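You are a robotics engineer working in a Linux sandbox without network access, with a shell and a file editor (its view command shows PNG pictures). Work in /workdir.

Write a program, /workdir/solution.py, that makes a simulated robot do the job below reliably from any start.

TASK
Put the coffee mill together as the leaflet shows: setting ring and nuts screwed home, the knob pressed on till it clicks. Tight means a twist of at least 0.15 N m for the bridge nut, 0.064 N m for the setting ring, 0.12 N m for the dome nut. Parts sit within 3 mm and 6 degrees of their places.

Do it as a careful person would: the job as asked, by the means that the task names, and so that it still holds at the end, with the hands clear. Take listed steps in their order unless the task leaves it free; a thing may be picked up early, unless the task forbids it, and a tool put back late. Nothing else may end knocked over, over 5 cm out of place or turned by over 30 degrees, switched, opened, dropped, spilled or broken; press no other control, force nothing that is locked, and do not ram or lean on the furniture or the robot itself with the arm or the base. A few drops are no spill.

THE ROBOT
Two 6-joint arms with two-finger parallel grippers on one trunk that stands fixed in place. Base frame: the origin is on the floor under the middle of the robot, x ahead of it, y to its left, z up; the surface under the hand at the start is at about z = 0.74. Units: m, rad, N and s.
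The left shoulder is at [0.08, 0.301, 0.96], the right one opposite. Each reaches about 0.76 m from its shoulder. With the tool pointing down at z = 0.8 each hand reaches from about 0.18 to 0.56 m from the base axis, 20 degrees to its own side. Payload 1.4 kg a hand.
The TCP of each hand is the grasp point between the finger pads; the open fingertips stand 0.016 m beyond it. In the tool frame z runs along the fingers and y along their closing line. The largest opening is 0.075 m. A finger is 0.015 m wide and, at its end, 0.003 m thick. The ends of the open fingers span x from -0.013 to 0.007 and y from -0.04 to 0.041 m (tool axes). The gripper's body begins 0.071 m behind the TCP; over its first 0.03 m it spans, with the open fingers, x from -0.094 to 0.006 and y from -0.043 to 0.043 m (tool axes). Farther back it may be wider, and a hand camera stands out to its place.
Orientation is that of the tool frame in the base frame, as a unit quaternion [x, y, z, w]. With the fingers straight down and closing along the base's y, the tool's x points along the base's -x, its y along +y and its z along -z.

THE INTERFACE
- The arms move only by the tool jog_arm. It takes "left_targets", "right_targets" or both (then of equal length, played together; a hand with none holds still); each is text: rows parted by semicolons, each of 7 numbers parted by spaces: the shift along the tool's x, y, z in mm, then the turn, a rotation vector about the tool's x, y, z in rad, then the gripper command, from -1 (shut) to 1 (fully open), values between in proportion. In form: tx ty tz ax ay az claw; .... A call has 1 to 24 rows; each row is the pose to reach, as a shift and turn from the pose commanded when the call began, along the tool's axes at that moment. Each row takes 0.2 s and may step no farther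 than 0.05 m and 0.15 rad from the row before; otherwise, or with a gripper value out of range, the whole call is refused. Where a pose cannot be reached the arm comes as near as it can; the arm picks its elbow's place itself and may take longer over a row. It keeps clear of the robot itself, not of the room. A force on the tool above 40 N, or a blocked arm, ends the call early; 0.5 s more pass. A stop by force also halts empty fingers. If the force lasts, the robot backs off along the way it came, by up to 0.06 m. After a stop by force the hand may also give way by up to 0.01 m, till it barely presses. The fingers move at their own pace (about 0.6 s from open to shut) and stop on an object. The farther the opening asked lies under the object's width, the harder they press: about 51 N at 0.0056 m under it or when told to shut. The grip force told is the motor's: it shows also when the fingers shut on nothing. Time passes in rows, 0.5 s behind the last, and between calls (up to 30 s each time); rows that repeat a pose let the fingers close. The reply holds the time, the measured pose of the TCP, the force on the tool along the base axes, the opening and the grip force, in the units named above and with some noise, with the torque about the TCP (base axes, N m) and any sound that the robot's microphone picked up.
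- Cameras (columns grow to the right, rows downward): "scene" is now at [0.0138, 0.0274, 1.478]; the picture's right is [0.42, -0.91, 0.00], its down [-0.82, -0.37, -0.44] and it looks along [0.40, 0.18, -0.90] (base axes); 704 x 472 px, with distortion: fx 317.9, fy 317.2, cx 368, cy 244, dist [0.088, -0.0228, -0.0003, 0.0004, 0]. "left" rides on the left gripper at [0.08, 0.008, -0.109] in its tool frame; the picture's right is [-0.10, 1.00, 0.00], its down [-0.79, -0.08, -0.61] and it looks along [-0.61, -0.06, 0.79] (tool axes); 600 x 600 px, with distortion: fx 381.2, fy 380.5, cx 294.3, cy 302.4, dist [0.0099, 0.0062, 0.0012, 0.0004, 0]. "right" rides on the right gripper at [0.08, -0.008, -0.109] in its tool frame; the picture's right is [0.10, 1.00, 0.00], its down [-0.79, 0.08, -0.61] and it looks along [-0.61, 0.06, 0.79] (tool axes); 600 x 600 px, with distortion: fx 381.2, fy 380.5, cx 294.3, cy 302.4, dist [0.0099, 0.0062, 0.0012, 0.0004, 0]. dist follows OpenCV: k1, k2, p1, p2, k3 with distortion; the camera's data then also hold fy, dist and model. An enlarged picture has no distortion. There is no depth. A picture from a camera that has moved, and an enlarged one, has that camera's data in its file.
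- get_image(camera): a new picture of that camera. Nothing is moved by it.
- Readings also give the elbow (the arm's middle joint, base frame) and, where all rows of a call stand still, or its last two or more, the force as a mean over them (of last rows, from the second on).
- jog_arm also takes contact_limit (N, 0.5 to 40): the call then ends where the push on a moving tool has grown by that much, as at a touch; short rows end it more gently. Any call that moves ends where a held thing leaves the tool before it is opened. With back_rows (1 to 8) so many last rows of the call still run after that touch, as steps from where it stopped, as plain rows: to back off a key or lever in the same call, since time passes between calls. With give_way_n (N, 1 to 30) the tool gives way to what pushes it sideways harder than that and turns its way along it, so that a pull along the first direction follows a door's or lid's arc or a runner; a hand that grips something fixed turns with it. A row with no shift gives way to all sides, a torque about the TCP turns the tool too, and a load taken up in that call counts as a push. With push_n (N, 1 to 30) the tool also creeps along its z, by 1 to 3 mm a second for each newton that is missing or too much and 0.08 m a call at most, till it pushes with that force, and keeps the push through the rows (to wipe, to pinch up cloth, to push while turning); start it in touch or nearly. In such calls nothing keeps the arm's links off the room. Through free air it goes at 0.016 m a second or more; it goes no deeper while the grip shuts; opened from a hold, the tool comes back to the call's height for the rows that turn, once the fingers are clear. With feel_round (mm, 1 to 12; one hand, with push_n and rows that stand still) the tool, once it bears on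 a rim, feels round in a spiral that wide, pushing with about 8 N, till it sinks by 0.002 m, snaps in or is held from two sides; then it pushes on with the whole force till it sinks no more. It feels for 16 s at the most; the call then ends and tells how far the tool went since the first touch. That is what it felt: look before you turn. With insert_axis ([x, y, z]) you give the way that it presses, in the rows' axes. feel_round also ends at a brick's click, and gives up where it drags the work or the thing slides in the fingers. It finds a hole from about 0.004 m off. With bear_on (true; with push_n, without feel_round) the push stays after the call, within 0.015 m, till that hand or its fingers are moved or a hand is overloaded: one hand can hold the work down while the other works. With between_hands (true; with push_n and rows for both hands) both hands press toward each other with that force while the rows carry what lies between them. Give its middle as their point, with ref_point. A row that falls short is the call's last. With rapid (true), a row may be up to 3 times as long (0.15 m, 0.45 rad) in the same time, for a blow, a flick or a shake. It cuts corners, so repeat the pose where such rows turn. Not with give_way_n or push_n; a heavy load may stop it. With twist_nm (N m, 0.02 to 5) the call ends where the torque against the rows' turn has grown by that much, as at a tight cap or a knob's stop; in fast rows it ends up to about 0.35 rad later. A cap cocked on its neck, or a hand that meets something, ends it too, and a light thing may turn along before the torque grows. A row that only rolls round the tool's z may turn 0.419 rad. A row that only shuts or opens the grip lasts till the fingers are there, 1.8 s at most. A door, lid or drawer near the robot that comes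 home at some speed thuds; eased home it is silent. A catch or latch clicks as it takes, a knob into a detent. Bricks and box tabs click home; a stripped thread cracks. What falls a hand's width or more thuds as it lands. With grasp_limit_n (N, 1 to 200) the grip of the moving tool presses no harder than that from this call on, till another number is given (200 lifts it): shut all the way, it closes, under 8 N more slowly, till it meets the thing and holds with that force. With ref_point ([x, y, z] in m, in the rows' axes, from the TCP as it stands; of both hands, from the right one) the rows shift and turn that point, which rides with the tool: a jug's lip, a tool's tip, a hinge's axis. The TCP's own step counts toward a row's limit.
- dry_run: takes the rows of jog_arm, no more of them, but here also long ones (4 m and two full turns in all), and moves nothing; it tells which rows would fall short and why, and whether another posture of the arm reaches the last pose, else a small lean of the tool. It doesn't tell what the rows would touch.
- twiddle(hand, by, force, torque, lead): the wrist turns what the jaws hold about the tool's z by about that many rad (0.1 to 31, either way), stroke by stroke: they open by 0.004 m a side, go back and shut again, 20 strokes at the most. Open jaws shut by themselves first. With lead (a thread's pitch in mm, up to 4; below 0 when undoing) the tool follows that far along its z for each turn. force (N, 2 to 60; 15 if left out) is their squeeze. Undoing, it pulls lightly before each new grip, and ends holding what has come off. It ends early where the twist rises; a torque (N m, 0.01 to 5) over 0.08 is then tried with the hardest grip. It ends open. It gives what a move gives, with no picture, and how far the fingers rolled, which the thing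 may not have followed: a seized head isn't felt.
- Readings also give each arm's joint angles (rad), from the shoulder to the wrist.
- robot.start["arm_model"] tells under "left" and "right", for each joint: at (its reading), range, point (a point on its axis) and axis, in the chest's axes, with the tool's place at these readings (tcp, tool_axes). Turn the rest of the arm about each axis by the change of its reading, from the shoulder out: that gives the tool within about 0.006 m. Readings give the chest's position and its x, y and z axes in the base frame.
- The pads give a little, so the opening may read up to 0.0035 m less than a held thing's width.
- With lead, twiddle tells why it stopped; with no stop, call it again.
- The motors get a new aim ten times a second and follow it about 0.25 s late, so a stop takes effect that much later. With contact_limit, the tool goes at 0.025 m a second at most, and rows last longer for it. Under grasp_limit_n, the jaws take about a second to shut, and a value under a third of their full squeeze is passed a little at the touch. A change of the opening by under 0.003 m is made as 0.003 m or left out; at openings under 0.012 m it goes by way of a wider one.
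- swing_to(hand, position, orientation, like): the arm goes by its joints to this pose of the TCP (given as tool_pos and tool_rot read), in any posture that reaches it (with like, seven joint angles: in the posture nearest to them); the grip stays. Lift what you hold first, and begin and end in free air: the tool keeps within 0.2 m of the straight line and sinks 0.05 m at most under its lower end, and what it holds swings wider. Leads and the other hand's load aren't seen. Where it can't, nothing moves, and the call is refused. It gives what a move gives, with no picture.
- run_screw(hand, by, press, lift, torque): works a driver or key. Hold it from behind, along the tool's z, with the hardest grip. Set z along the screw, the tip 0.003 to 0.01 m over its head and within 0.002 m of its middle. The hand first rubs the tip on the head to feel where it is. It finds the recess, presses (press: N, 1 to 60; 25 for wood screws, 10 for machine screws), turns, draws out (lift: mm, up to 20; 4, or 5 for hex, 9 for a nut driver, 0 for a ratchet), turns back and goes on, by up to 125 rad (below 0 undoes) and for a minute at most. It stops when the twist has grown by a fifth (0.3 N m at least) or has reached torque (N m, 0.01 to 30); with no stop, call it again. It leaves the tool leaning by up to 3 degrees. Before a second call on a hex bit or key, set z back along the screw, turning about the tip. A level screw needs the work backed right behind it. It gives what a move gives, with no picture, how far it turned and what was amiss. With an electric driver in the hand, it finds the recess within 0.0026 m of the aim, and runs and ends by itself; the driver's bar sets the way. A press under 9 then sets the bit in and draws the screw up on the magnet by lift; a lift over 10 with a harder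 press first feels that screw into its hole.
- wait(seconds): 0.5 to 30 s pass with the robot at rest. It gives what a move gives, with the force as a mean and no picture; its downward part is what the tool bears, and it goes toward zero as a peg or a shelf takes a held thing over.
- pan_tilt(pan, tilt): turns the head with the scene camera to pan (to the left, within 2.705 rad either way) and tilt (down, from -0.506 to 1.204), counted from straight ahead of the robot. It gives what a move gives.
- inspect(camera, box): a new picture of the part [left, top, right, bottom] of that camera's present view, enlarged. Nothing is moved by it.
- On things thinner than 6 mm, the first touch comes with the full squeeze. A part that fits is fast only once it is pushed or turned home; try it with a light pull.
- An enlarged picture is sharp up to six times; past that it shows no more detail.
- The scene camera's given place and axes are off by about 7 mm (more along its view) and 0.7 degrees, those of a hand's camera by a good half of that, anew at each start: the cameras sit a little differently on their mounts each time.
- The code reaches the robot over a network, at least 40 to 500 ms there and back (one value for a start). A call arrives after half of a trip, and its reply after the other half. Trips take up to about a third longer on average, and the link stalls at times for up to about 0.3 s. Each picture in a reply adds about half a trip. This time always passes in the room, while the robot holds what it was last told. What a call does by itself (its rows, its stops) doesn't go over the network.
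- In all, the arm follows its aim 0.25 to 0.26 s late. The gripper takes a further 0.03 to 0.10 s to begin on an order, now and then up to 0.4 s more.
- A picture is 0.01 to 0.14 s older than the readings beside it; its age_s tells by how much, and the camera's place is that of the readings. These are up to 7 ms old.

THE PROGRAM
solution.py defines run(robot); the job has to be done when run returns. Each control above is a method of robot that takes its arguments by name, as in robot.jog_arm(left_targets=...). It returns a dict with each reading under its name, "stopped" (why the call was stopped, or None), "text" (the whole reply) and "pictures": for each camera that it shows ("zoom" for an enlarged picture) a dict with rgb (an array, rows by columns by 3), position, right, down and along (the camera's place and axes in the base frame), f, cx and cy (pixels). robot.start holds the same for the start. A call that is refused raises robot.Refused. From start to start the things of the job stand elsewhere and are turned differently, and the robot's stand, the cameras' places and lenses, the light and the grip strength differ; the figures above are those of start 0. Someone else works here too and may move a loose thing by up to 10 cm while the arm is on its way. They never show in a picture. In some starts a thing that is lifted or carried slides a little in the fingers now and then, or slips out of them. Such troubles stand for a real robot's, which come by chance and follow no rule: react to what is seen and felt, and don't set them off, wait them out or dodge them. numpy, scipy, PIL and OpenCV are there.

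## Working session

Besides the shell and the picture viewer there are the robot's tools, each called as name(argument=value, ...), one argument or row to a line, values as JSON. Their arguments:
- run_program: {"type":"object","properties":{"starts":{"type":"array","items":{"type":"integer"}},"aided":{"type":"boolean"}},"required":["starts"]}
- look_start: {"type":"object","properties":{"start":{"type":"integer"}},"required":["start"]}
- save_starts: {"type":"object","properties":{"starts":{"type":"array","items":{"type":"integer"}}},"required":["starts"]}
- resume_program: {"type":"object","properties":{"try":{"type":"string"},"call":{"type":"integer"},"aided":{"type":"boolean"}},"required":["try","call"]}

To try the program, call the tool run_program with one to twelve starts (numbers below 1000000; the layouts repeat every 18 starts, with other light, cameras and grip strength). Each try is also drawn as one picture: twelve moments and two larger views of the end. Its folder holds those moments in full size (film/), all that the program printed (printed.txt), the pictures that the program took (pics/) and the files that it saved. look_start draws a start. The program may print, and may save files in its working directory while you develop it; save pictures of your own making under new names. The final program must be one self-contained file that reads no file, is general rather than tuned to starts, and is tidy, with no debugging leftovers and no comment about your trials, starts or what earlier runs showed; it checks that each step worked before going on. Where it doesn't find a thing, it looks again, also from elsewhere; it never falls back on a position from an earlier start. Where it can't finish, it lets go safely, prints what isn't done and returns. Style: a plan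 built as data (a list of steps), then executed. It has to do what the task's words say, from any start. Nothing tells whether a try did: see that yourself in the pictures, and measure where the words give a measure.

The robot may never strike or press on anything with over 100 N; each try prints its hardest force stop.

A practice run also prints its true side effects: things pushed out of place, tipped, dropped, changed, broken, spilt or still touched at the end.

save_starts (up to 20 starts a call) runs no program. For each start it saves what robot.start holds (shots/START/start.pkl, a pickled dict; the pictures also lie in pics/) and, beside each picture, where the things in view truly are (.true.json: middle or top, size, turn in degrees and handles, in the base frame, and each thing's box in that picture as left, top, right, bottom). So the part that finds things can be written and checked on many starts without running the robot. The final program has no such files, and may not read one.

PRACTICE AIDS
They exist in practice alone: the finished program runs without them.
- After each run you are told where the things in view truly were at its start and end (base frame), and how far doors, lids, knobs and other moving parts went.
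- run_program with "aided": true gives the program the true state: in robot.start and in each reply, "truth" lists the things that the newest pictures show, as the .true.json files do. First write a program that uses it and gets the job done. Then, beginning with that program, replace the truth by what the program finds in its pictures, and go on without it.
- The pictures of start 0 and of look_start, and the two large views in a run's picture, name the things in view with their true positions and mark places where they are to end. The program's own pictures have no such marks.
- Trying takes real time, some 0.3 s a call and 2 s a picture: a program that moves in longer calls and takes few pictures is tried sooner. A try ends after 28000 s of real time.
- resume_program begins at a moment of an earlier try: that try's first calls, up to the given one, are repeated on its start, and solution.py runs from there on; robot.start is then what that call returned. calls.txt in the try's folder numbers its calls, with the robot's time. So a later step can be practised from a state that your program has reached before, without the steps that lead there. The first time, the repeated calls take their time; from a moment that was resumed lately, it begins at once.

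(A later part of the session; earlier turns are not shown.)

```bash
cd /workdir && cat src/85_mill.py
```

```text
# ---------------------------------------------------------------- the steps of the job

@dataclasses.dataclass
class Step:
    """One thing to do with one part. Heights are in mm over the case's foot, x in mm along the bridge.

    The part goes down along its guide, past the mouths (where it first meets something narrow) to its seat, and is
    let go drop above that. A threaded part stops at first by thread short of its seat, and takes torque (N m).
    What is held by the other hand meanwhile keeps the spindle from turning along.
    The drawer's heights count from the case's middle out through the opening."""
    action: str
    name: str
    seat: float = 0.0
    mouths: tuple = ()
    guide: str = 'case'
    x: float = 0.0
    drop: float = 0.0
    thread: float = 0.0
    pitch: float = 0.0
    torque: float = 0.0
    held: str = ''

    @property
    def end(self):
        """The height at which the part is let go."""
        return self.seat + self.thread + self.drop

    @property
    def bearer(self):
        """What the part moves with once it is on."""
        return 'crank' if self.guide == 'crank' else 'case'


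SILL, HUB, SQUARE = 10 * MM, 9.5 * MM, 6.0 * MM


class Mill:
    """Puts parts onto the mill."""

    def __init__(self, hands):
        self.hands, self.rig, self.eyes, self.world = hands, hands.rig, hands.eyes, hands.world
        self.case = self.world['case']

    def place(self, step, height):
        """The pose on a step's axis at this height."""
        case = self.case.T
        if step.name == 'drawer':
            return case @ shift(0, -height * MM, SILL)
        if step.guide == 'case':
            return case @ shift(step.x * MM, 0, height * MM)
        guide = self.world[step.guide].T
        guide = guide @ shift(step.x * MM)
        return guide @ shift(z=(case[2, 3] + height * MM - guide[2, 3]) / guide[2, 2])

    def offset(self, step):
        """How far a part is from its seat: sideways and upward (mm), and its tilt (degrees)."""
        T = inv(self.place(step, step.seat)) @ self.world[step.name].T
        return norm(T[:2, 3]) / MM, T[2, 3] / MM, np.degrees(angle(T[:3, 2], UP))

    def on_axis(self, step, play):
        """A part is on its step's axis, wherever it was thought to be. Along it, it may have moved by about play (m)."""
        body = self.world[step.name]
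        body.unsettle((0.5 * MM, 0.5 * MM, play), (0.02, 0.02, 0), np.zeros(3))
        frame = body.frame().seen_from(self.world[step.guide].frame() @ shift(step.x * MM))
        self.world.belief.observe(frame.J[[0, 1, 3, 4]], np.r_[-frame.T[:2, 3], rotvec(swing(frame.T[:3, 2], UP))[:2]],
                                  [0.35 * MM] * 2 + [min(0.015, 0.5 * MM / body.shape.high[2])] * 2)
        if step.guide == 'spindle':
            self.on_axis(Step('', 'spindle'), 0.1 * MM)

    def expect(self, seen, part=None):
        """Make sure that the mill is among the things just seen, and this part of it."""
        if not any(self.case in (body, body.parent) for body in seen):
            raise Lost(self.case, 'is not where it was')
        if part and part not in seen:
            raise Lost(part, 'is not seen on the mill')

    def find(self, step):
        """Look over the table. A part that cannot be seen yet may come to light later."""
        finder = self.hands.finder
        for arm in self.world.arms.values():
            self.eyes.find_fingers(arm)
        finder.survey()
        if not all(self.world[name].known for name in BOARDS):
            raise Trouble('the boards are not seen')
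        finder.seek(self.world[step.name])
        for body in finder.missing():
            with contextlib.suppress(Trouble):
                finder.seek(body)

    def stand(self, step):
        """See which way the case faces, and stand it where both hands can work on it."""
        if self.case.parent:
            self.hands.set_aside(self.case)
        self.hands.finder.face_case()
        for bother in (1.2, 3, 6):
            poses, costs = sites(self.world)
            if costs[0] < costs.min() + bother:
                return
            station = Station(poses[1:], cost=3 * costs[1:])
            self.hands.put_down(self.hands.fetch(self.world[step.name], station), station)

    def bring(self, step, spins, way=None):
        """Fetch a part and hold it before its place, turned in one of these ways against the case.

        Returns the arm, and the part's goal as a function of height."""
        body, hands = self.world[step.name], self.hands
        place = pose(self.case.T[:3, :3], self.place(step, step.end)[:3, 3])
        way = UP * (step.mouths[0] + 14 - step.end) * MM if way is None else way
        station = Station([place @ turn(z=spin) for spin in spins], way, fine=True)
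        arm = hands.fetch(body, station)
        chosen = hands.hold_at(arm, station)[1]
        spin = inv(self.case.T) @ chosen
        self.expect(hands.carry(arm, shift(*way) @ chosen))

        def goal(height):
            place = self.place(step, height)
            return stood(body.T, place, True) if body.shape.turned else pose((self.case.T @ spin)[:3, :3], place[:3, 3])
        return arm, goal

    def line_up(self, arm, goal, across):
        """Bring the held part to a goal that is worked out anew from each look. What counts is the miss across its way."""
        body = arm.load
        self.rig.glide(arm, goal() @ inv(body.local), pace=0.3)
        for _ in range(4):
            self.hands.watch(arm)
            if norm(across @ gap(body.T, goal())[:3]) < 0.6 * MM:
                break
            self.rig.settle(arm, goal(), body.local)

    def jostle(self, step):
        """What guides a part may have given way to it."""
        if step.guide == 'spindle':
            self.world['spindle'].unsettle((0.3 * MM, 0.3 * MM, 0.1 * MM), 0.005)
        if step.guide == 'crank':
            self.world['crank'].unsettle(0, (0, 0, 0.04), np.zeros(3))

    def gets_past(self, arm, mouth, out, room):
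        """Push the held part past a mouth, beyond which it has so much room (mm). Tells whether it went.

        One that goes only a little may be tipping over the rim, and has to follow a deeper push as well."""
        def push(depth):
            self.rig.glide(arm, shift(*-out * depth * MM) @ mouth @ inv(arm.load.local), pace=0.1)
            return out @ gap(arm.load.T, mouth)[:3] / MM

        gone = push(6)
        return gone > 2.1 and (gone > 4.2 or room < 8 or push(9) > gone + 1.2)

    def enter(self, arm, goal, step, mouth):
        """Pass a mouth. Where the part meets the rim instead, it is drawn back and tried a little to one side,
        mostly along the camera's line of sight."""
        body, out = arm.load, unit(gap(goal(0), goal(1))[:3])
        beside = unit(np.cross(out, arm.T[:3, :3] @ SIGHT))
        across = np.array([np.cross(beside, out), beside])
        for sideways in ((0, 0), (0, 0), (1, 0), (-1, 0), (0, 0.9), (0, -0.9), (2, 0), (-2, 0)):
            aside = shift(*sideways @ across * MM)
            self.line_up(arm, lambda: aside @ goal(mouth + 2.5), across)
            for twist in (0.0, 0.2, -0.2) if step.action == 'key' and mouth == step.mouths[-1] else (0.0,):
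                if self.gets_past(arm, aside @ goal(mouth) @ turn(z=twist), out, mouth - step.end):
                    return True
            body.unsettle(0.4 * MM, 0.03, arm.grip.place[:3, 3])
            self.jostle(step)
            self.eyes.glance(body)
        return False

    def feed(self, arm, goal, step):
        """Take a part past its mouths and a little beyond where it is let go.

        A round one that sticks after the first of them is left to find its seat by itself."""
        body = arm.load
        for mouth in step.mouths:
            if self.enter(arm, goal, step, mouth):
                continue
            if body.shape.turned and mouth != step.mouths[0]:
                return self.rig.relax(arm)
            self.rig.glide(arm, goal(step.mouths[0] + 14) @ inv(body.local), pace=0.2)
            arm.grip.misses += 1
            raise Trouble(f'the {body.name} does not go on')
        self.rig.glide(arm, goal(step.end - 2) @ inv(body.local), pace=0.15)

    def slide(self, step):
        """Slide the drawer in by its front, as far as the fingers can follow."""
        drawer, clear = self.world[step.name], shift(z=2.5 * MM)
        arm, goal = self.bring(step, [0.0], self.case.T[:3, :3] @ (0, -0.088, 0.025))
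        self.feed(arm, lambda height: clear @ goal(height), step)
        self.hands.watch(arm)
        self.hands.let_go(arm, self.case)
        drawer.level_at(SILL, 0.4 * MM)

    def shut(self, step):
        """Push the drawer home by its knob with the shut fingers."""
        rig, drawer, arm = self.rig, self.world[step.name], self.world.arms['left']
        grips = grips_for(drawer, 'before the drawer')
        station = Station([self.place(step, step.seat - 10)], -0.045 * self.case.T[:3, 1])
        if (at := Holds(self.world, arm, station, grips, self.world.obstacles(arm, drawer, arms=False)).best()) is None:
            raise Trouble('the knob of the drawer is out of reach')

        def touching(out, back=0.0):
            """The tool's pose at which it touches the drawer that stands out by so much."""
            return self.place(step, step.seat + out - 10) @ grips[at[1]].tool @ shift(z=-back)

        rig.park(self.world.other(arm))
        for farther in (4, 8, 14, None):
            rig.travel(arm, arm.nearest(touching(self.offset(step)[0] + 10, 0.045)), 0.0)
            drawer.unsettle((0.7 * MM, 2.5 * MM, 0), (0, 0, 0.02))
            self.expect(self.eyes.look(arm), drawer)
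            if self.offset(step)[0] < 1.6:
                return
            if farther:
                rig.glide(arm, touching(self.offset(step)[0] + 10), pace=0.4)
                rig.glide(arm, touching(-farther), pace=0.15)
                rig.glide(arm, touching(10), touching(10, 0.03), pace=0.4)
                drawer.put(shift(0, -step.seat * MM, SILL), spread(0.7 * MM, 2 * MM, 0.4 * MM, [0.005] * 3), self.case)
                self.case.unsettle((2 * MM, 2 * MM, 0), (0, 0, 0.02))
        raise Trouble('the drawer does not shut')

    def lower(self, step, spins=None):
        """Lower a part onto its seat, or onto the start of its thread."""
        body = self.world[step.name]
        if self.sits(step):
            return
        arm, goal = self.bring(step, spins or (ALL_ROUND if body.shape.turned else (0, np.pi)))
        with contextlib.suppress(Lost):
            self.feed(arm, goal, step)
            self.hands.watch(arm)
        self.release(arm, step)

    def release(self, arm, step):
        """Let go of a part, unless it has just slipped out, and see whether it has come to its seat."""
        body = self.world[step.name]
        fall = np.clip(self.offset(step)[1] - step.thread, 0, 6 if arm.load else None) * MM
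        self.jostle(step)
        arm.load = body
        self.hands.let_go(arm, self.world[step.bearer], fall)
        self.examine(arm, step)
        if step.action in ('lower', 'key'):
            body.level_at(step.seat * MM, 0.3 * MM)

    def look_again(self, arm, step, play):
        """Look at a part from another side, allowing for so much play (mm). Tells how well it is seen."""
        body = self.world[step.name]
        arm.shunned.append(arm.T)
        if view := self.hands.finder.view_of(arm, apply(body.T, body.shape.centre), 0.19):
            self.eyes.take_in(view, [body])
            self.on_axis(step, play * MM)
            body.unsettle(0.3 * play * MM, 0.015 * play)
            if fit := self.eyes.look(arm, body).get(body):
                return fit.quality
        return 0.0

    def examine(self, arm, step):
        """Make sure that a part sits where it should, looking from other sides while that is in doubt."""
        body = self.world[step.name]
        self.on_axis(step, 1.5 * MM)
        seen = body in self.eyes.look(arm, body)
        for play in (1, 3, 6):
            if not (seen and self.sits(step)):
                seen |= self.look_again(arm, step, play) > 0
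        if not seen:
            raise Lost(body, 'is not seen on its seat')
        if not self.sits(step):
            raise Trouble(f'the {body.name} does not sit right')

    def regain(self, step):
        """A part that was lost sight of over its seat may well have dropped onto it. Look for it there from two sides."""
        body, bearer, seen = self.world[step.name], self.world[step.bearer], False
        if body.known or body.kind == 'drawer' or body.name not in self.world.belief.values or self.offset(step)[0] > 25:
            return
        seat = stood(body.T, self.place(step, step.seat + step.thread / 2), True)
        body.put(inv(bearer.T) @ seat, spread(0.4 * MM, 0.4 * MM, 2 * MM, 0.015, 0.015, 0.03), bearer)
        with contextlib.suppress(Trouble):
            seen = all(self.look_again(self.world.arms['left'], step, play) > (0.6 if 'washer' in body.kind else 0.44)
                       for play in (2, 1))
        body.known = seen

    def sight_crank(self, arm):
        """See where the crank points, as it turns at the lightest touch. Tells whether that could be seen."""
        crank, eyes = self.world['crank'], self.eyes
        view = eyes.picture(arm.hand)
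        eyes.take_in(view, [crank, self.world['knob']])
        crank.unsettle(0, (0, 0, 0.08), np.zeros(3))
        for askew in 0.25 * np.array(sorted(range(-5, 6), key=abs)):
            crank.respin(askew)
            seen = eyes.measure(view, crank, eyes.blinds(view), 0.5).good
            if seen and self.world.belief.doubt(crank.frame())[5, 5] < 0.03 ** 2:
                return True
            crank.respin(-askew)
        return False

    def sits(self, step):
        """Whether a part is known to be on its seat or on its thread."""
        body = self.world[step.name]
        if not (body.known and isinstance(body.parent, Body)):
            return False
        aside, above, tilt = self.offset(step)
        play = np.clip((step.mouths[-1] - step.seat - step.thread) / 2, 2, 5) if step.thread else 2
        return aside < 2.6 and -4 < above < step.thread + play and tilt < 5 + step.thread

    def screw(self, step):
        """Set a part on its thread and screw it home."""
        body, arm = self.world[step.name], self.world.arms['left']
        self.lower(step)
        with Screwing(self, step) as screwing:
            screwing.run()
        self.case.unsettle((1.5 * MM, 1.5 * MM, 0), (0, 0, 0.02))
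        if step.held == 'crank':
            self.world['crank'].unsettle(0, 0.05, np.zeros(3))
            self.world['crank'].level_at(step.seat * MM - HUB, 0.5 * MM)
            self.sight_crank(arm)
        self.on_axis(step, 1.5 * MM)
        self.eyes.look(arm)
        self.eyes.look(arm, body)
        for each in self.world.arms.values() if step.held else ():
            self.rig.park(each)
        if self.offset(step)[1] > 3:
            raise Trouble(f'the {body.name} is tight before it is home')
        body.level_at(step.seat * MM, 0.3 * MM)

    def toward_helper(self):
        """A turn for the crank at which the right hand can hold it. Near a diagonal, a push on it cannot tip the case."""
        wanted = -1.25 - yaw_of(self.case.T)
        off = wrap(wanted - np.pi / 4, np.pi / 2)
        return wanted - off + np.clip(off, -0.26, 0.26)

    def key(self, step):
        """Turn the spindle's square to suit the crank, and lower the crank onto it."""
        spin, spindle, crank = self.toward_helper(), self.world['spindle'], self.world[step.name]
        if self.sits(step):
            return
        if crank.known and crank.parent:
            self.hands.set_aside(crank)
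        with Turning(self, Step('', 'setting ring', guide='spindle'), spindle, SQUARE, lambda: step.seat + 3) as turning:
            turning.square(yaw_of(self.case.T) + spin)
        self.lower(step, [spin])

    def press(self, step):
        """Press a part on, harder and harder, until it clicks."""
        rig, body = self.rig, self.world[step.name]
        arm, goal = self.bring(step, ALL_ROUND)
        if not self.sight_crank(arm):
            raise Trouble('the pin of the crank is not seen')
        rig.heard = ''
        rig.grip(arm, 0.0, 200)
        with contextlib.suppress(Lost):
            self.feed(arm, goal, step)
            for force in (8, 13, 18, 23, 28, 33):
                if not rig.clicked():
                    rig.press(arm, -force * UP)
            rig.relax(arm)
            self.hands.watch(arm)
        with contextlib.suppress(Trouble if rig.clicked() else ()):
            self.release(arm, step)
        if not rig.clicked():
            raise Trouble(f'the {body.name} has not clicked')

    def point(self, step):
        """Turn the crank by the dome nut until it lies along the bridge, as the leaflet shows it."""
        crank, nut = self.world['crank'], self.world['dome nut']
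        for _ in range(4):
            if abs(wrap(yaw_of(crank.local))) < 0.022:
                return
            with Turning(self, step, nut, 2 * nut.shape.high[0], lambda: step.seat) as turning:
                turning.swivel(yaw_of(self.case.T))
            self.sight_crank(turning.arm)
        raise Trouble('the crank does not stay along the bridge')
```

```bash
cd /workdir && cat src/40_shapes.py src/55_match.py src/90_plan.py
```

```text
# ---------------------------------------------------------------- what the things look like (mm)

def case_shape():
    plate, hole, seat = rounded(123.7, 123.7, 6.0, 7), circle(17.5), circle(22.4)
    top = [level(hole, 57.8), level(plate, 57.8), level(plate, 71.8), level(seat, 71.9), level(seat, 61.9),
           level(hole, 61.9), level(hole, 57.8)]
    pillars = [('brass', lathe([(5.7, 71.8), (5.7, 108.1), (0, 108.1)], 20, (x, 0))) for x in (-51, 51)]
    studs = [('steel', lathe([(2.7, 108.1), (2.7, 127.3), (1.9, 128.4), (0, 128.4)], 16, (x, 0))) for x in (-51, 51)]
    wood = [slab(rounded(126.6, 126.6, 1.0), 2.6, 9.8), block(-54.6, -45.4, -54.6, 54.6, 9.8, 57.8),
            block(45.4, 54.6, -54.6, 54.6, 9.8, 57.8), block(-45.4, 45.4, 45.4, 54.5, 9.8, 57.8), np.array(top)]
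    bar = ('black', block(-45, 45, -8.8, 8.8, 53, 57.7))
    return Shape([('walnut', piece) for piece in wood] + pillars + studs + [bar], [level(circle(4.7), 57.8)])


def drawer_shape():
    outer, inner = rounded(87.6, 94.5) - (0, 47.2), rounded(78.0, 89.7) - (0, 49.6)
    box = capped(level(outer, 0.2), level(outer, 37.5), level(inner, 37.5), level(inner, 5.0))
    knob = lathe([(4.0, 0), (4.0, 10.4), (8.9, 10.4), (8.9, 19.9), (0, 19.9)], 20) @ rot((np.pi / 2, 0, 0)).T
    return Shape([('walnut', block(-49.6, 49.6, -101.7, -94.5, 0.3, 43.5)), ('brass', knob + (0, -101.7, 24.0)),
                  ('oak', box)])


def bridge_shape():
    a = np.linspace(-np.pi / 2, np.pi / 2, 9)
    b = np.linspace(0.75, np.pi - 0.75, 8)
    half = np.vstack([np.c_[np.cos(a), np.sin(a)] * 10.8 + (51, 0), np.c_[np.cos(b), np.sin(b)] * 15.85])
    holes = [circle(7.6), circle(3.8, 16, (-51, 0)), circle(3.8, 16, (51, 0))]
    return Shape([('black', slab(np.vstack([half, -half]), 0.5, 7.7))], [level(hole, 7.7) for hole in holes])


def crank_shape():
    return Shape([('black', lathe([(0, 0.2), (11.8, 0.2), (11.8, 9.5), (0, 9.5)])),
                  ('black', block(10, 76, -5.7, 5.7, 5.2, 8.4)),
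                  ('black', lathe([(0, 5.2), (8.9, 5.2), (8.9, 9.0), (0, 9.0)], 24, (82, 0))),
                  ('steel', lathe([(2.7, 9.0), (2.7, 26.6), (0, 26.6)], 16, (82, 0)))],
                 [level(rounded(6.1, 6.1), 9.5)])


def board_shape(*fixtures):
    return Shape([('pine', piece) for piece in (slab(rounded(279.3, 299.7), 0.2, 9.6), *fixtures)])


def peg(x, y, *profile):
    return lathe([*profile, (0, profile[-1][1])], 16, (x, y))


def turned(paint, profile):
    return Shape([(paint, profile)], turned=True)


SHAPES = {
    'case': case_shape(),
    'drawer': drawer_shape(),
    'ring burr': turned('steel', lathe([(15.0, 0), (21.8, 0), (21.8, 17.4), (21.3, 17.9), (18.7, 17.9), (15.0, 0)], 36)),
    'spindle': turned('steel', lathe([(0, 0), (4.0, 0), (4.0, 5.0), (13.5, 5.0), (13.5, 10.0), (6.7, 27.0), (3.9, 27.0),
                                      (3.9, 82.2), (3.1, 83.0), (3.1, 94.1), (2.4, 94.1), (2.4, 103.2), (0, 103.2)], 20)),
    'funnel': turned('brass', lathe([(22.6, 0.3), (26.0, 0.3), (26.0, 8.5), (41.8, 35.8), (39.7, 35.8), (22.6, 8.7),
                                     (22.6, 0.3)], 44)),
    'bridge': bridge_shape(),
    'bush': turned('copper', lathe([(4.4, 0.2), (6.9, 0.2), (6.9, 6.2), (10.9, 6.2), (10.9, 14.0), (10.3, 14.8),
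                                    (4.4, 14.8), (4.4, 0.2)])),
    'bridge nut': turned('brass', tube(3.5, 9.6, 10.9, 0.6)),
    'thrust washer': turned('red', tube(4.6, 14.0, 1.9)),
    'setting ring': turned('brass', tube(4.3, 17.75, 8.9, 0.7)),
    'lock washer': turned('steel', tube(4.6, 11.9, 1.8)),
    'crank': crank_shape(),
    'dome nut': turned('steel', lathe([(0, 9), (2.9, 9), (2.9, 0.6), (3.45, 0), (8.4, 0), (8.9, 0.6), (8.9, 8), (8.05, 13),
                                       (4.0, 15.8), (0, 15.8)])),
    'knob': turned('walnut', lathe([(0, 0.2), (8.4, 0.2), (9.0, 6.6), (13.5, 21.0), (13.8, 23.6), (11.5, 31.2),
                                    (5.8, 33.9), (0, 34.8)])),
    'left board': board_shape(lathe([(9, 9.6), (9, 20), (4.5, 20), (4.5, 9.6)], 16, (92, 8)),
                              block(28, 36, -84, -48, 9.6, 19), block(88, 96, -84, -48, 9.6, 19)),
    'right board': board_shape(peg(-13.5, 92.5, (8, 9.6), (8, 19), (3.8, 19), (3.8, 23)),
                               peg(-92, 4.5, (8, 9.6), (8, 19), (3.8, 19), (3.8, 23)), peg(-92, 90, (3.5, 9.6), (3.5, 23)),
                               block(-18, -10, -10, 18, 9.6, 19), block(47, 55, -10, 18, 9.6, 24)),
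    'leaflet': Shape([('paper', capped(*(np.array([(x, -96.5, 0), (x, 96.5, 0), (x, 50, 265)], float)
                                         for x in (-210, 210))))]),
}
NAMES = [name for kind in SHAPES for name in ((kind + ' 1', kind + ' 2') if kind == 'bridge nut' else (kind,))]
# What the heavier things weigh in the hand (kg), and where (mm).
MASSES = {'case': (0.45, (0, 0, 40)), 'drawer': (0.08, (0, -60, 15)), 'ring burr': (0.08, (0, 0, 8)), 'spindle': (0.08, (0, 0, 27)),
          'funnel': (0.08, (0, 0, 20)), 'bridge': (0.1, (0, 0, 4)), 'setting ring': (0.06, (0, 0, 4)),
          'crank': (0.05, (27, 0, 7))}
# ---------------------------------------------------------------- fitting a shape to a picture

class Trace:
    """The visible edges of a shape at T (camera's frame), and how a nudge of T would move them across themselves."""

    def __init__(self, view, shape, T, others, count=160):
        self.view, self.shape = view, shape
        self.points, self.edges = visible_edges(view, shape, T, others, count)
        self.move(T)

    def move(self, T):
        view, shape = self.view, self.shape
        self.T = T
        there = apply(T, self.points)
        self.pixels = view.pixels(there)
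        self.normals = edge_normals(view, shape, T, self.points, self.edges)
        self.zoom = view.f / max(np.median(there[:, 2]), 0.03) if len(there) else 1.0
        push = np.c_[self.normals, -(self.normals * there[:, :2]).sum(1) / there[:, 2]] * view.f / there[:, 2:]
        twist = np.cross(there - T[:3, 3], push)
        if shape.turned:
            twist -= np.outer(twist @ T[:3, 2], T[:3, 2])
        swell = (push * (unit(shape.sides[self.edges].sum(1)) @ T[:3, :3].T)).sum(1)
        self.slopes = np.c_[push, twist, swell]


class Fit:
    """A shape drawn onto the edges of a picture, beginning at start. It is expected at mean, with that doubt.

    A seventh unknown lets the shape swell a little, so that bevels and glare do not pass for distance."""

    def __init__(self, view, shape, start, mean, doubt, others, width):
        stiffness = np.linalg.inv(np.pad(doubt, (0, 1)) + spread([2e-5] * 3, [2e-4] * 3, 1.5e-4))
        trace = Trace(view, shape, start, others)
        self.T, self.quality, self.trace = start, 0.0, trace
        finest = max(0.8, 0.16 * MM * trace.zoom)
        widths = np.geomspace(max(width, finest), finest, 2 + int(2 * np.log2(max(width / finest, 1))))
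        for k, width in enumerate(widths):
            if k and k == len(widths) - 2:
                trace = Trace(view, shape, self.T, others)
            if len(trace.points) < 12:
                return
            trace.move(self.T)
            J = trace.slopes
            offsets, strengths = peaks(view.contrast(trace.pixels, trace.normals, int(3 * width + 2)))
            home, step = np.r_[gap(self.T, mean), 0], np.zeros(7)
            for _ in range(4):
                near = strengths * np.exp(-0.5 * ((offsets - (J @ step)[:, None]) / width) ** 2)
                total = near.sum(1)
                found, trust = (near * offsets).sum(1) / (total + 1e-12), total / (total + 0.15)
                weights = trust * min(0.25, 16 / len(J)) / width ** 2
                information, pull = J.T @ (J * weights[:, None]), J.T @ (weights * found)
                step = np.linalg.solve(information * 8 + stiffness, pull * 8 + stiffness @ home)
            self.T = nudged(self.T, step[:6])
        self.trace, self.hits = trace, near.max(1)
        self.quality = float(self.hits.mean())
        share = information[:6, 6] / (information[6, 6] + stiffness[6, 6])
        self.information = information[:6, :6] - np.outer(share, information[6, :6])
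        self.pull = pull[:6] - share * pull[6] - self.information @ home[:6]
        moved = np.linalg.solve(self.information + stiffness[:6, :6], self.pull)
        self.surprise = float(moved @ stiffness[:6, :6] @ moved)

    def merit(self):
        return self.quality - 0.006 * self.surprise if self.quality else -1.0

    def lopsided(self):
        """By how much the edges are seen less well on the worst side of the outline than overall."""
        sides = np.maximum(unit(self.trace.pixels - self.trace.pixels.mean(0)) @ circle(1, 12).T, 0) ** 2
        return self.quality - (self.hits @ sides / (sides.sum(0) + 1e-9)).min()

    def crosswise(self):
        """The share of the edges seen that run across the most of them: 0 for lines that run side by side, 0.5 for a circle."""
        return np.linalg.eigvalsh((self.trace.normals.T * self.hits) @ self.trace.normals)[0] / self.hits.sum()


def likely_starts(view, trace, doubt, count=3):
    """Poses within the doubt at which the traced edges lie best on those of the picture."""
    T, pixels = trace.T, trace.pixels
    there = apply(T, trace.points)
    centre = there.mean(0)
    flat = np.c_[np.eye(2), -centre[:2] / centre[2]] * view.f / centre[2]
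    slide = flat @ np.c_[np.eye(3), -skew(centre - T[:3, 3])]
    scatter = slide @ doubt @ slide.T + np.eye(2)
    gain = doubt @ slide.T @ np.linalg.inv(scatter)
    sizes, ways = np.linalg.eigh(doubt - gain @ slide @ doubt)
    root = ways * np.sqrt(np.maximum(sizes, 0))
    _, bends, modes = np.linalg.svd(trace.slopes[:, :6] @ root / np.sqrt(len(pixels)), full_matrices=False)
    scale = min(1.0, 1 / (trace.shape.grain * trace.zoom) * 1.3, 3.0 / max(bends[0], 1e-3))
    steps = [np.linspace(-2.4, 2.4, n + 1)[:-1] + 2.4 / n for n in np.clip(bends[:3] * scale, 0, 3).round().astype(int) * 2 + 1]
    reach = np.minimum(np.sqrt(np.diag(scatter)) * 3.5 + 2, 200)
    edges = EdgeMap(view, pixels.min(0) - reach - 3 * bends[0], pixels.max(0) + reach + 3 * bends[0], scale)
    reach = np.ceil(reach * scale).astype(int)
    shifts = np.stack(np.meshgrid(*(np.arange(-r, r + 1) / scale for r in reach)), -1)
    unlikely = 0.006 * np.einsum('ijk,kl,ijl->ij', shifts, np.linalg.inv(scatter), shifts)
    some = np.linspace(0, len(pixels) - 1, min(len(pixels), 70)).astype(int)
    found = []
    for amounts in itertools.product(*steps):
        bend = root @ modes[:3].T @ amounts
        score = edges.slide(view.pixels(apply(nudged(T, bend), trace.points[some])), trace.normals[some], reach)
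        score = score - unlikely - 0.006 * np.dot(amounts, amounts)
        found += [(score[at], bend + gain @ shifts[at]) for at in summits(score, count)]
    found.sort(key=first, reverse=True)
    kept = []
    for score, nudge in found:
        apart = (np.sqrt(np.mean((trace.slopes[:, :6] @ (nudge - other)) ** 2)) * scale > 1.6 for other in kept)
        if len(kept) < count and score > found[0][0] - 0.12 and all(apart):
            kept.append(nudge)
    return [nudged(T, nudge) for nudge in kept], 1.6 / scale


def summits(score, count):
    """Where a table has its highest local maxima."""
    score = np.ascontiguousarray(score, np.float32)
    rows, columns = np.nonzero(score >= cv2.dilate(score, np.ones((5, 5), np.uint8)))
    best = np.argsort(-score[rows, columns])[:count]
    return list(zip(rows[best], columns[best]))


def match(view, shape, T, doubt, others):
    """The best fit of a shape that is expected at T (camera's frame), or None if too little of it shows."""
    trace = Trace(view, shape, T, others)
    if len(trace.points) < 16:
        return None
    slopes = trace.slopes[:, :6]
    width = 1.5 * np.sqrt(np.mean(((slopes @ doubt) * slopes).sum(1)))
    starts = [T]
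    if width > max(2.0, 0.6 * shape.grain * trace.zoom):
        starts, width = likely_starts(view, trace, doubt)
    return max((Fit(view, shape, start, T, doubt, others, width) for start in starts), key=Fit.merit)


def preference(view, shape, poses, others, apart):
    """By how much the edges that only the first of two poses has are seen better than those that only the second has."""
    traces, seen = [Trace(view, shape, T, others, 700) for T in poses], []
    for trace, other in (traces, traces[::-1]):
        own = cKDTree(other.pixels).query(trace.pixels)[0] > apart * trace.zoom
        offsets, strengths = peaks(view.contrast(trace.pixels, trace.normals, 6))
        hits = (strengths * np.exp(-0.5 * (offsets / max(0.35 * apart * trace.zoom, 0.8)) ** 2)).max(1)
        seen.append(np.mean([*hits[own], *[0.3] * 6]))
    return seen[0] - seen[1]
# ---------------------------------------------------------------- the plan

PLAN = [
    Step('find', 'case'),
    Step('stand', 'case'),
    Step('slide', 'drawer', -39, (63.3, 54.6), drop=26),
    Step('shut', 'drawer', -39),
    Step('lower', 'ring burr', 62, (72,)),
    Step('lower', 'spindle', 53, (75, 58)),
    Step('lower', 'funnel', 72, (157, 80), 'ring burr'),
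    Step('lower', 'bridge', 108, (157, 128.4)),
    Step('lower', 'bush', 110, (156.5, 147, 136, 116), 'spindle'),
    Step('screw', 'bridge nut 1', 116.4, (128.4,), x=51, thread=6.5, pitch=1.0, torque=0.26),
    Step('screw', 'bridge nut 2', 116.4, (128.4,), x=-51, thread=6.5, pitch=1.0, torque=0.26),
    Step('lower', 'thrust washer', 125, (156.5, 147, 136), 'spindle', drop=1),
    Step('screw', 'setting ring', 127, (156.5, 147), 'spindle', thread=5.5, pitch=1.25, torque=0.15, held='setting ring'),
    Step('lower', 'lock washer', 136, (156.5, 147), 'spindle', drop=1),
    Step('key', 'crank', 138, (156.5, 147), 'spindle'),
    Step('screw', 'dome nut', 148, (156.5,), 'spindle', thread=5.5, pitch=1.0, torque=0.205, held='crank'),
    Step('press', 'knob', 148, (164.6,), 'crank', x=82),
    Step('point', 'dome nut', 153.5, guide='spindle'),
    Step('shut', 'drawer', -39),
]
ATTEMPTS = 8


def carry_out(mill, step):
    """Do a step, and whenever it goes wrong begin it anew from how things then lie, in another posture."""
    for arm in mill.world.arms.values():
        arm.shunned.clear()
    for attempt in range(ATTEMPTS):
        try:
            if step.action != 'find':
                mill.hands.finder.seek(mill.case)
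                mill.regain(step)
            getattr(mill, step.action)(step)
            mill.world[step.name].fitted = step.name != 'case'
            return
        except Trouble as trouble:
            if attempt == ATTEMPTS - 1:
                raise
            print(f'Trying again, as {trouble}.')
            recover(mill, trouble.body if isinstance(trouble, Lost) else None, attempt > 0)


def recover(mill, lost, thoroughly):
    """Get ready for another attempt. A lost thing has to be looked for anew, unless it is already a part of the mill."""
    for arm in mill.world.arms.values():
        arm.shunned.append(arm.T)
        if thoroughly or lost is mill.case:
            with contextlib.suppress(Trouble):
                mill.rig.park(arm)
    if lost and not lost.fitted:
        lost.known = False


def withdraw(hands):
    """Put down whatever is still held, and take both hands clear."""
    for arm in sorted(hands.world.arms.values(), key=lambda arm: not arm.load):
        with contextlib.suppress(Trouble):
            if arm.load:
                hands.set_aside(arm.load)
        with contextlib.suppress(Trouble):
            hands.rig.park(arm)


def run(robot):
    rig = Rig(robot, World(robot.start))
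    mill = Mill(Hands(rig, Eyes(rig)))
    left = list(PLAN)
    try:
        while left:
            carry_out(mill, left[0])
            left.pop(0)
        print('The mill is put together.')
    except Exception as trouble:
        print(f'Stopped, as {trouble}. Not done:', ', '.join(dict.fromkeys(step.name for step in left)))
    withdraw(mill.hands)
```

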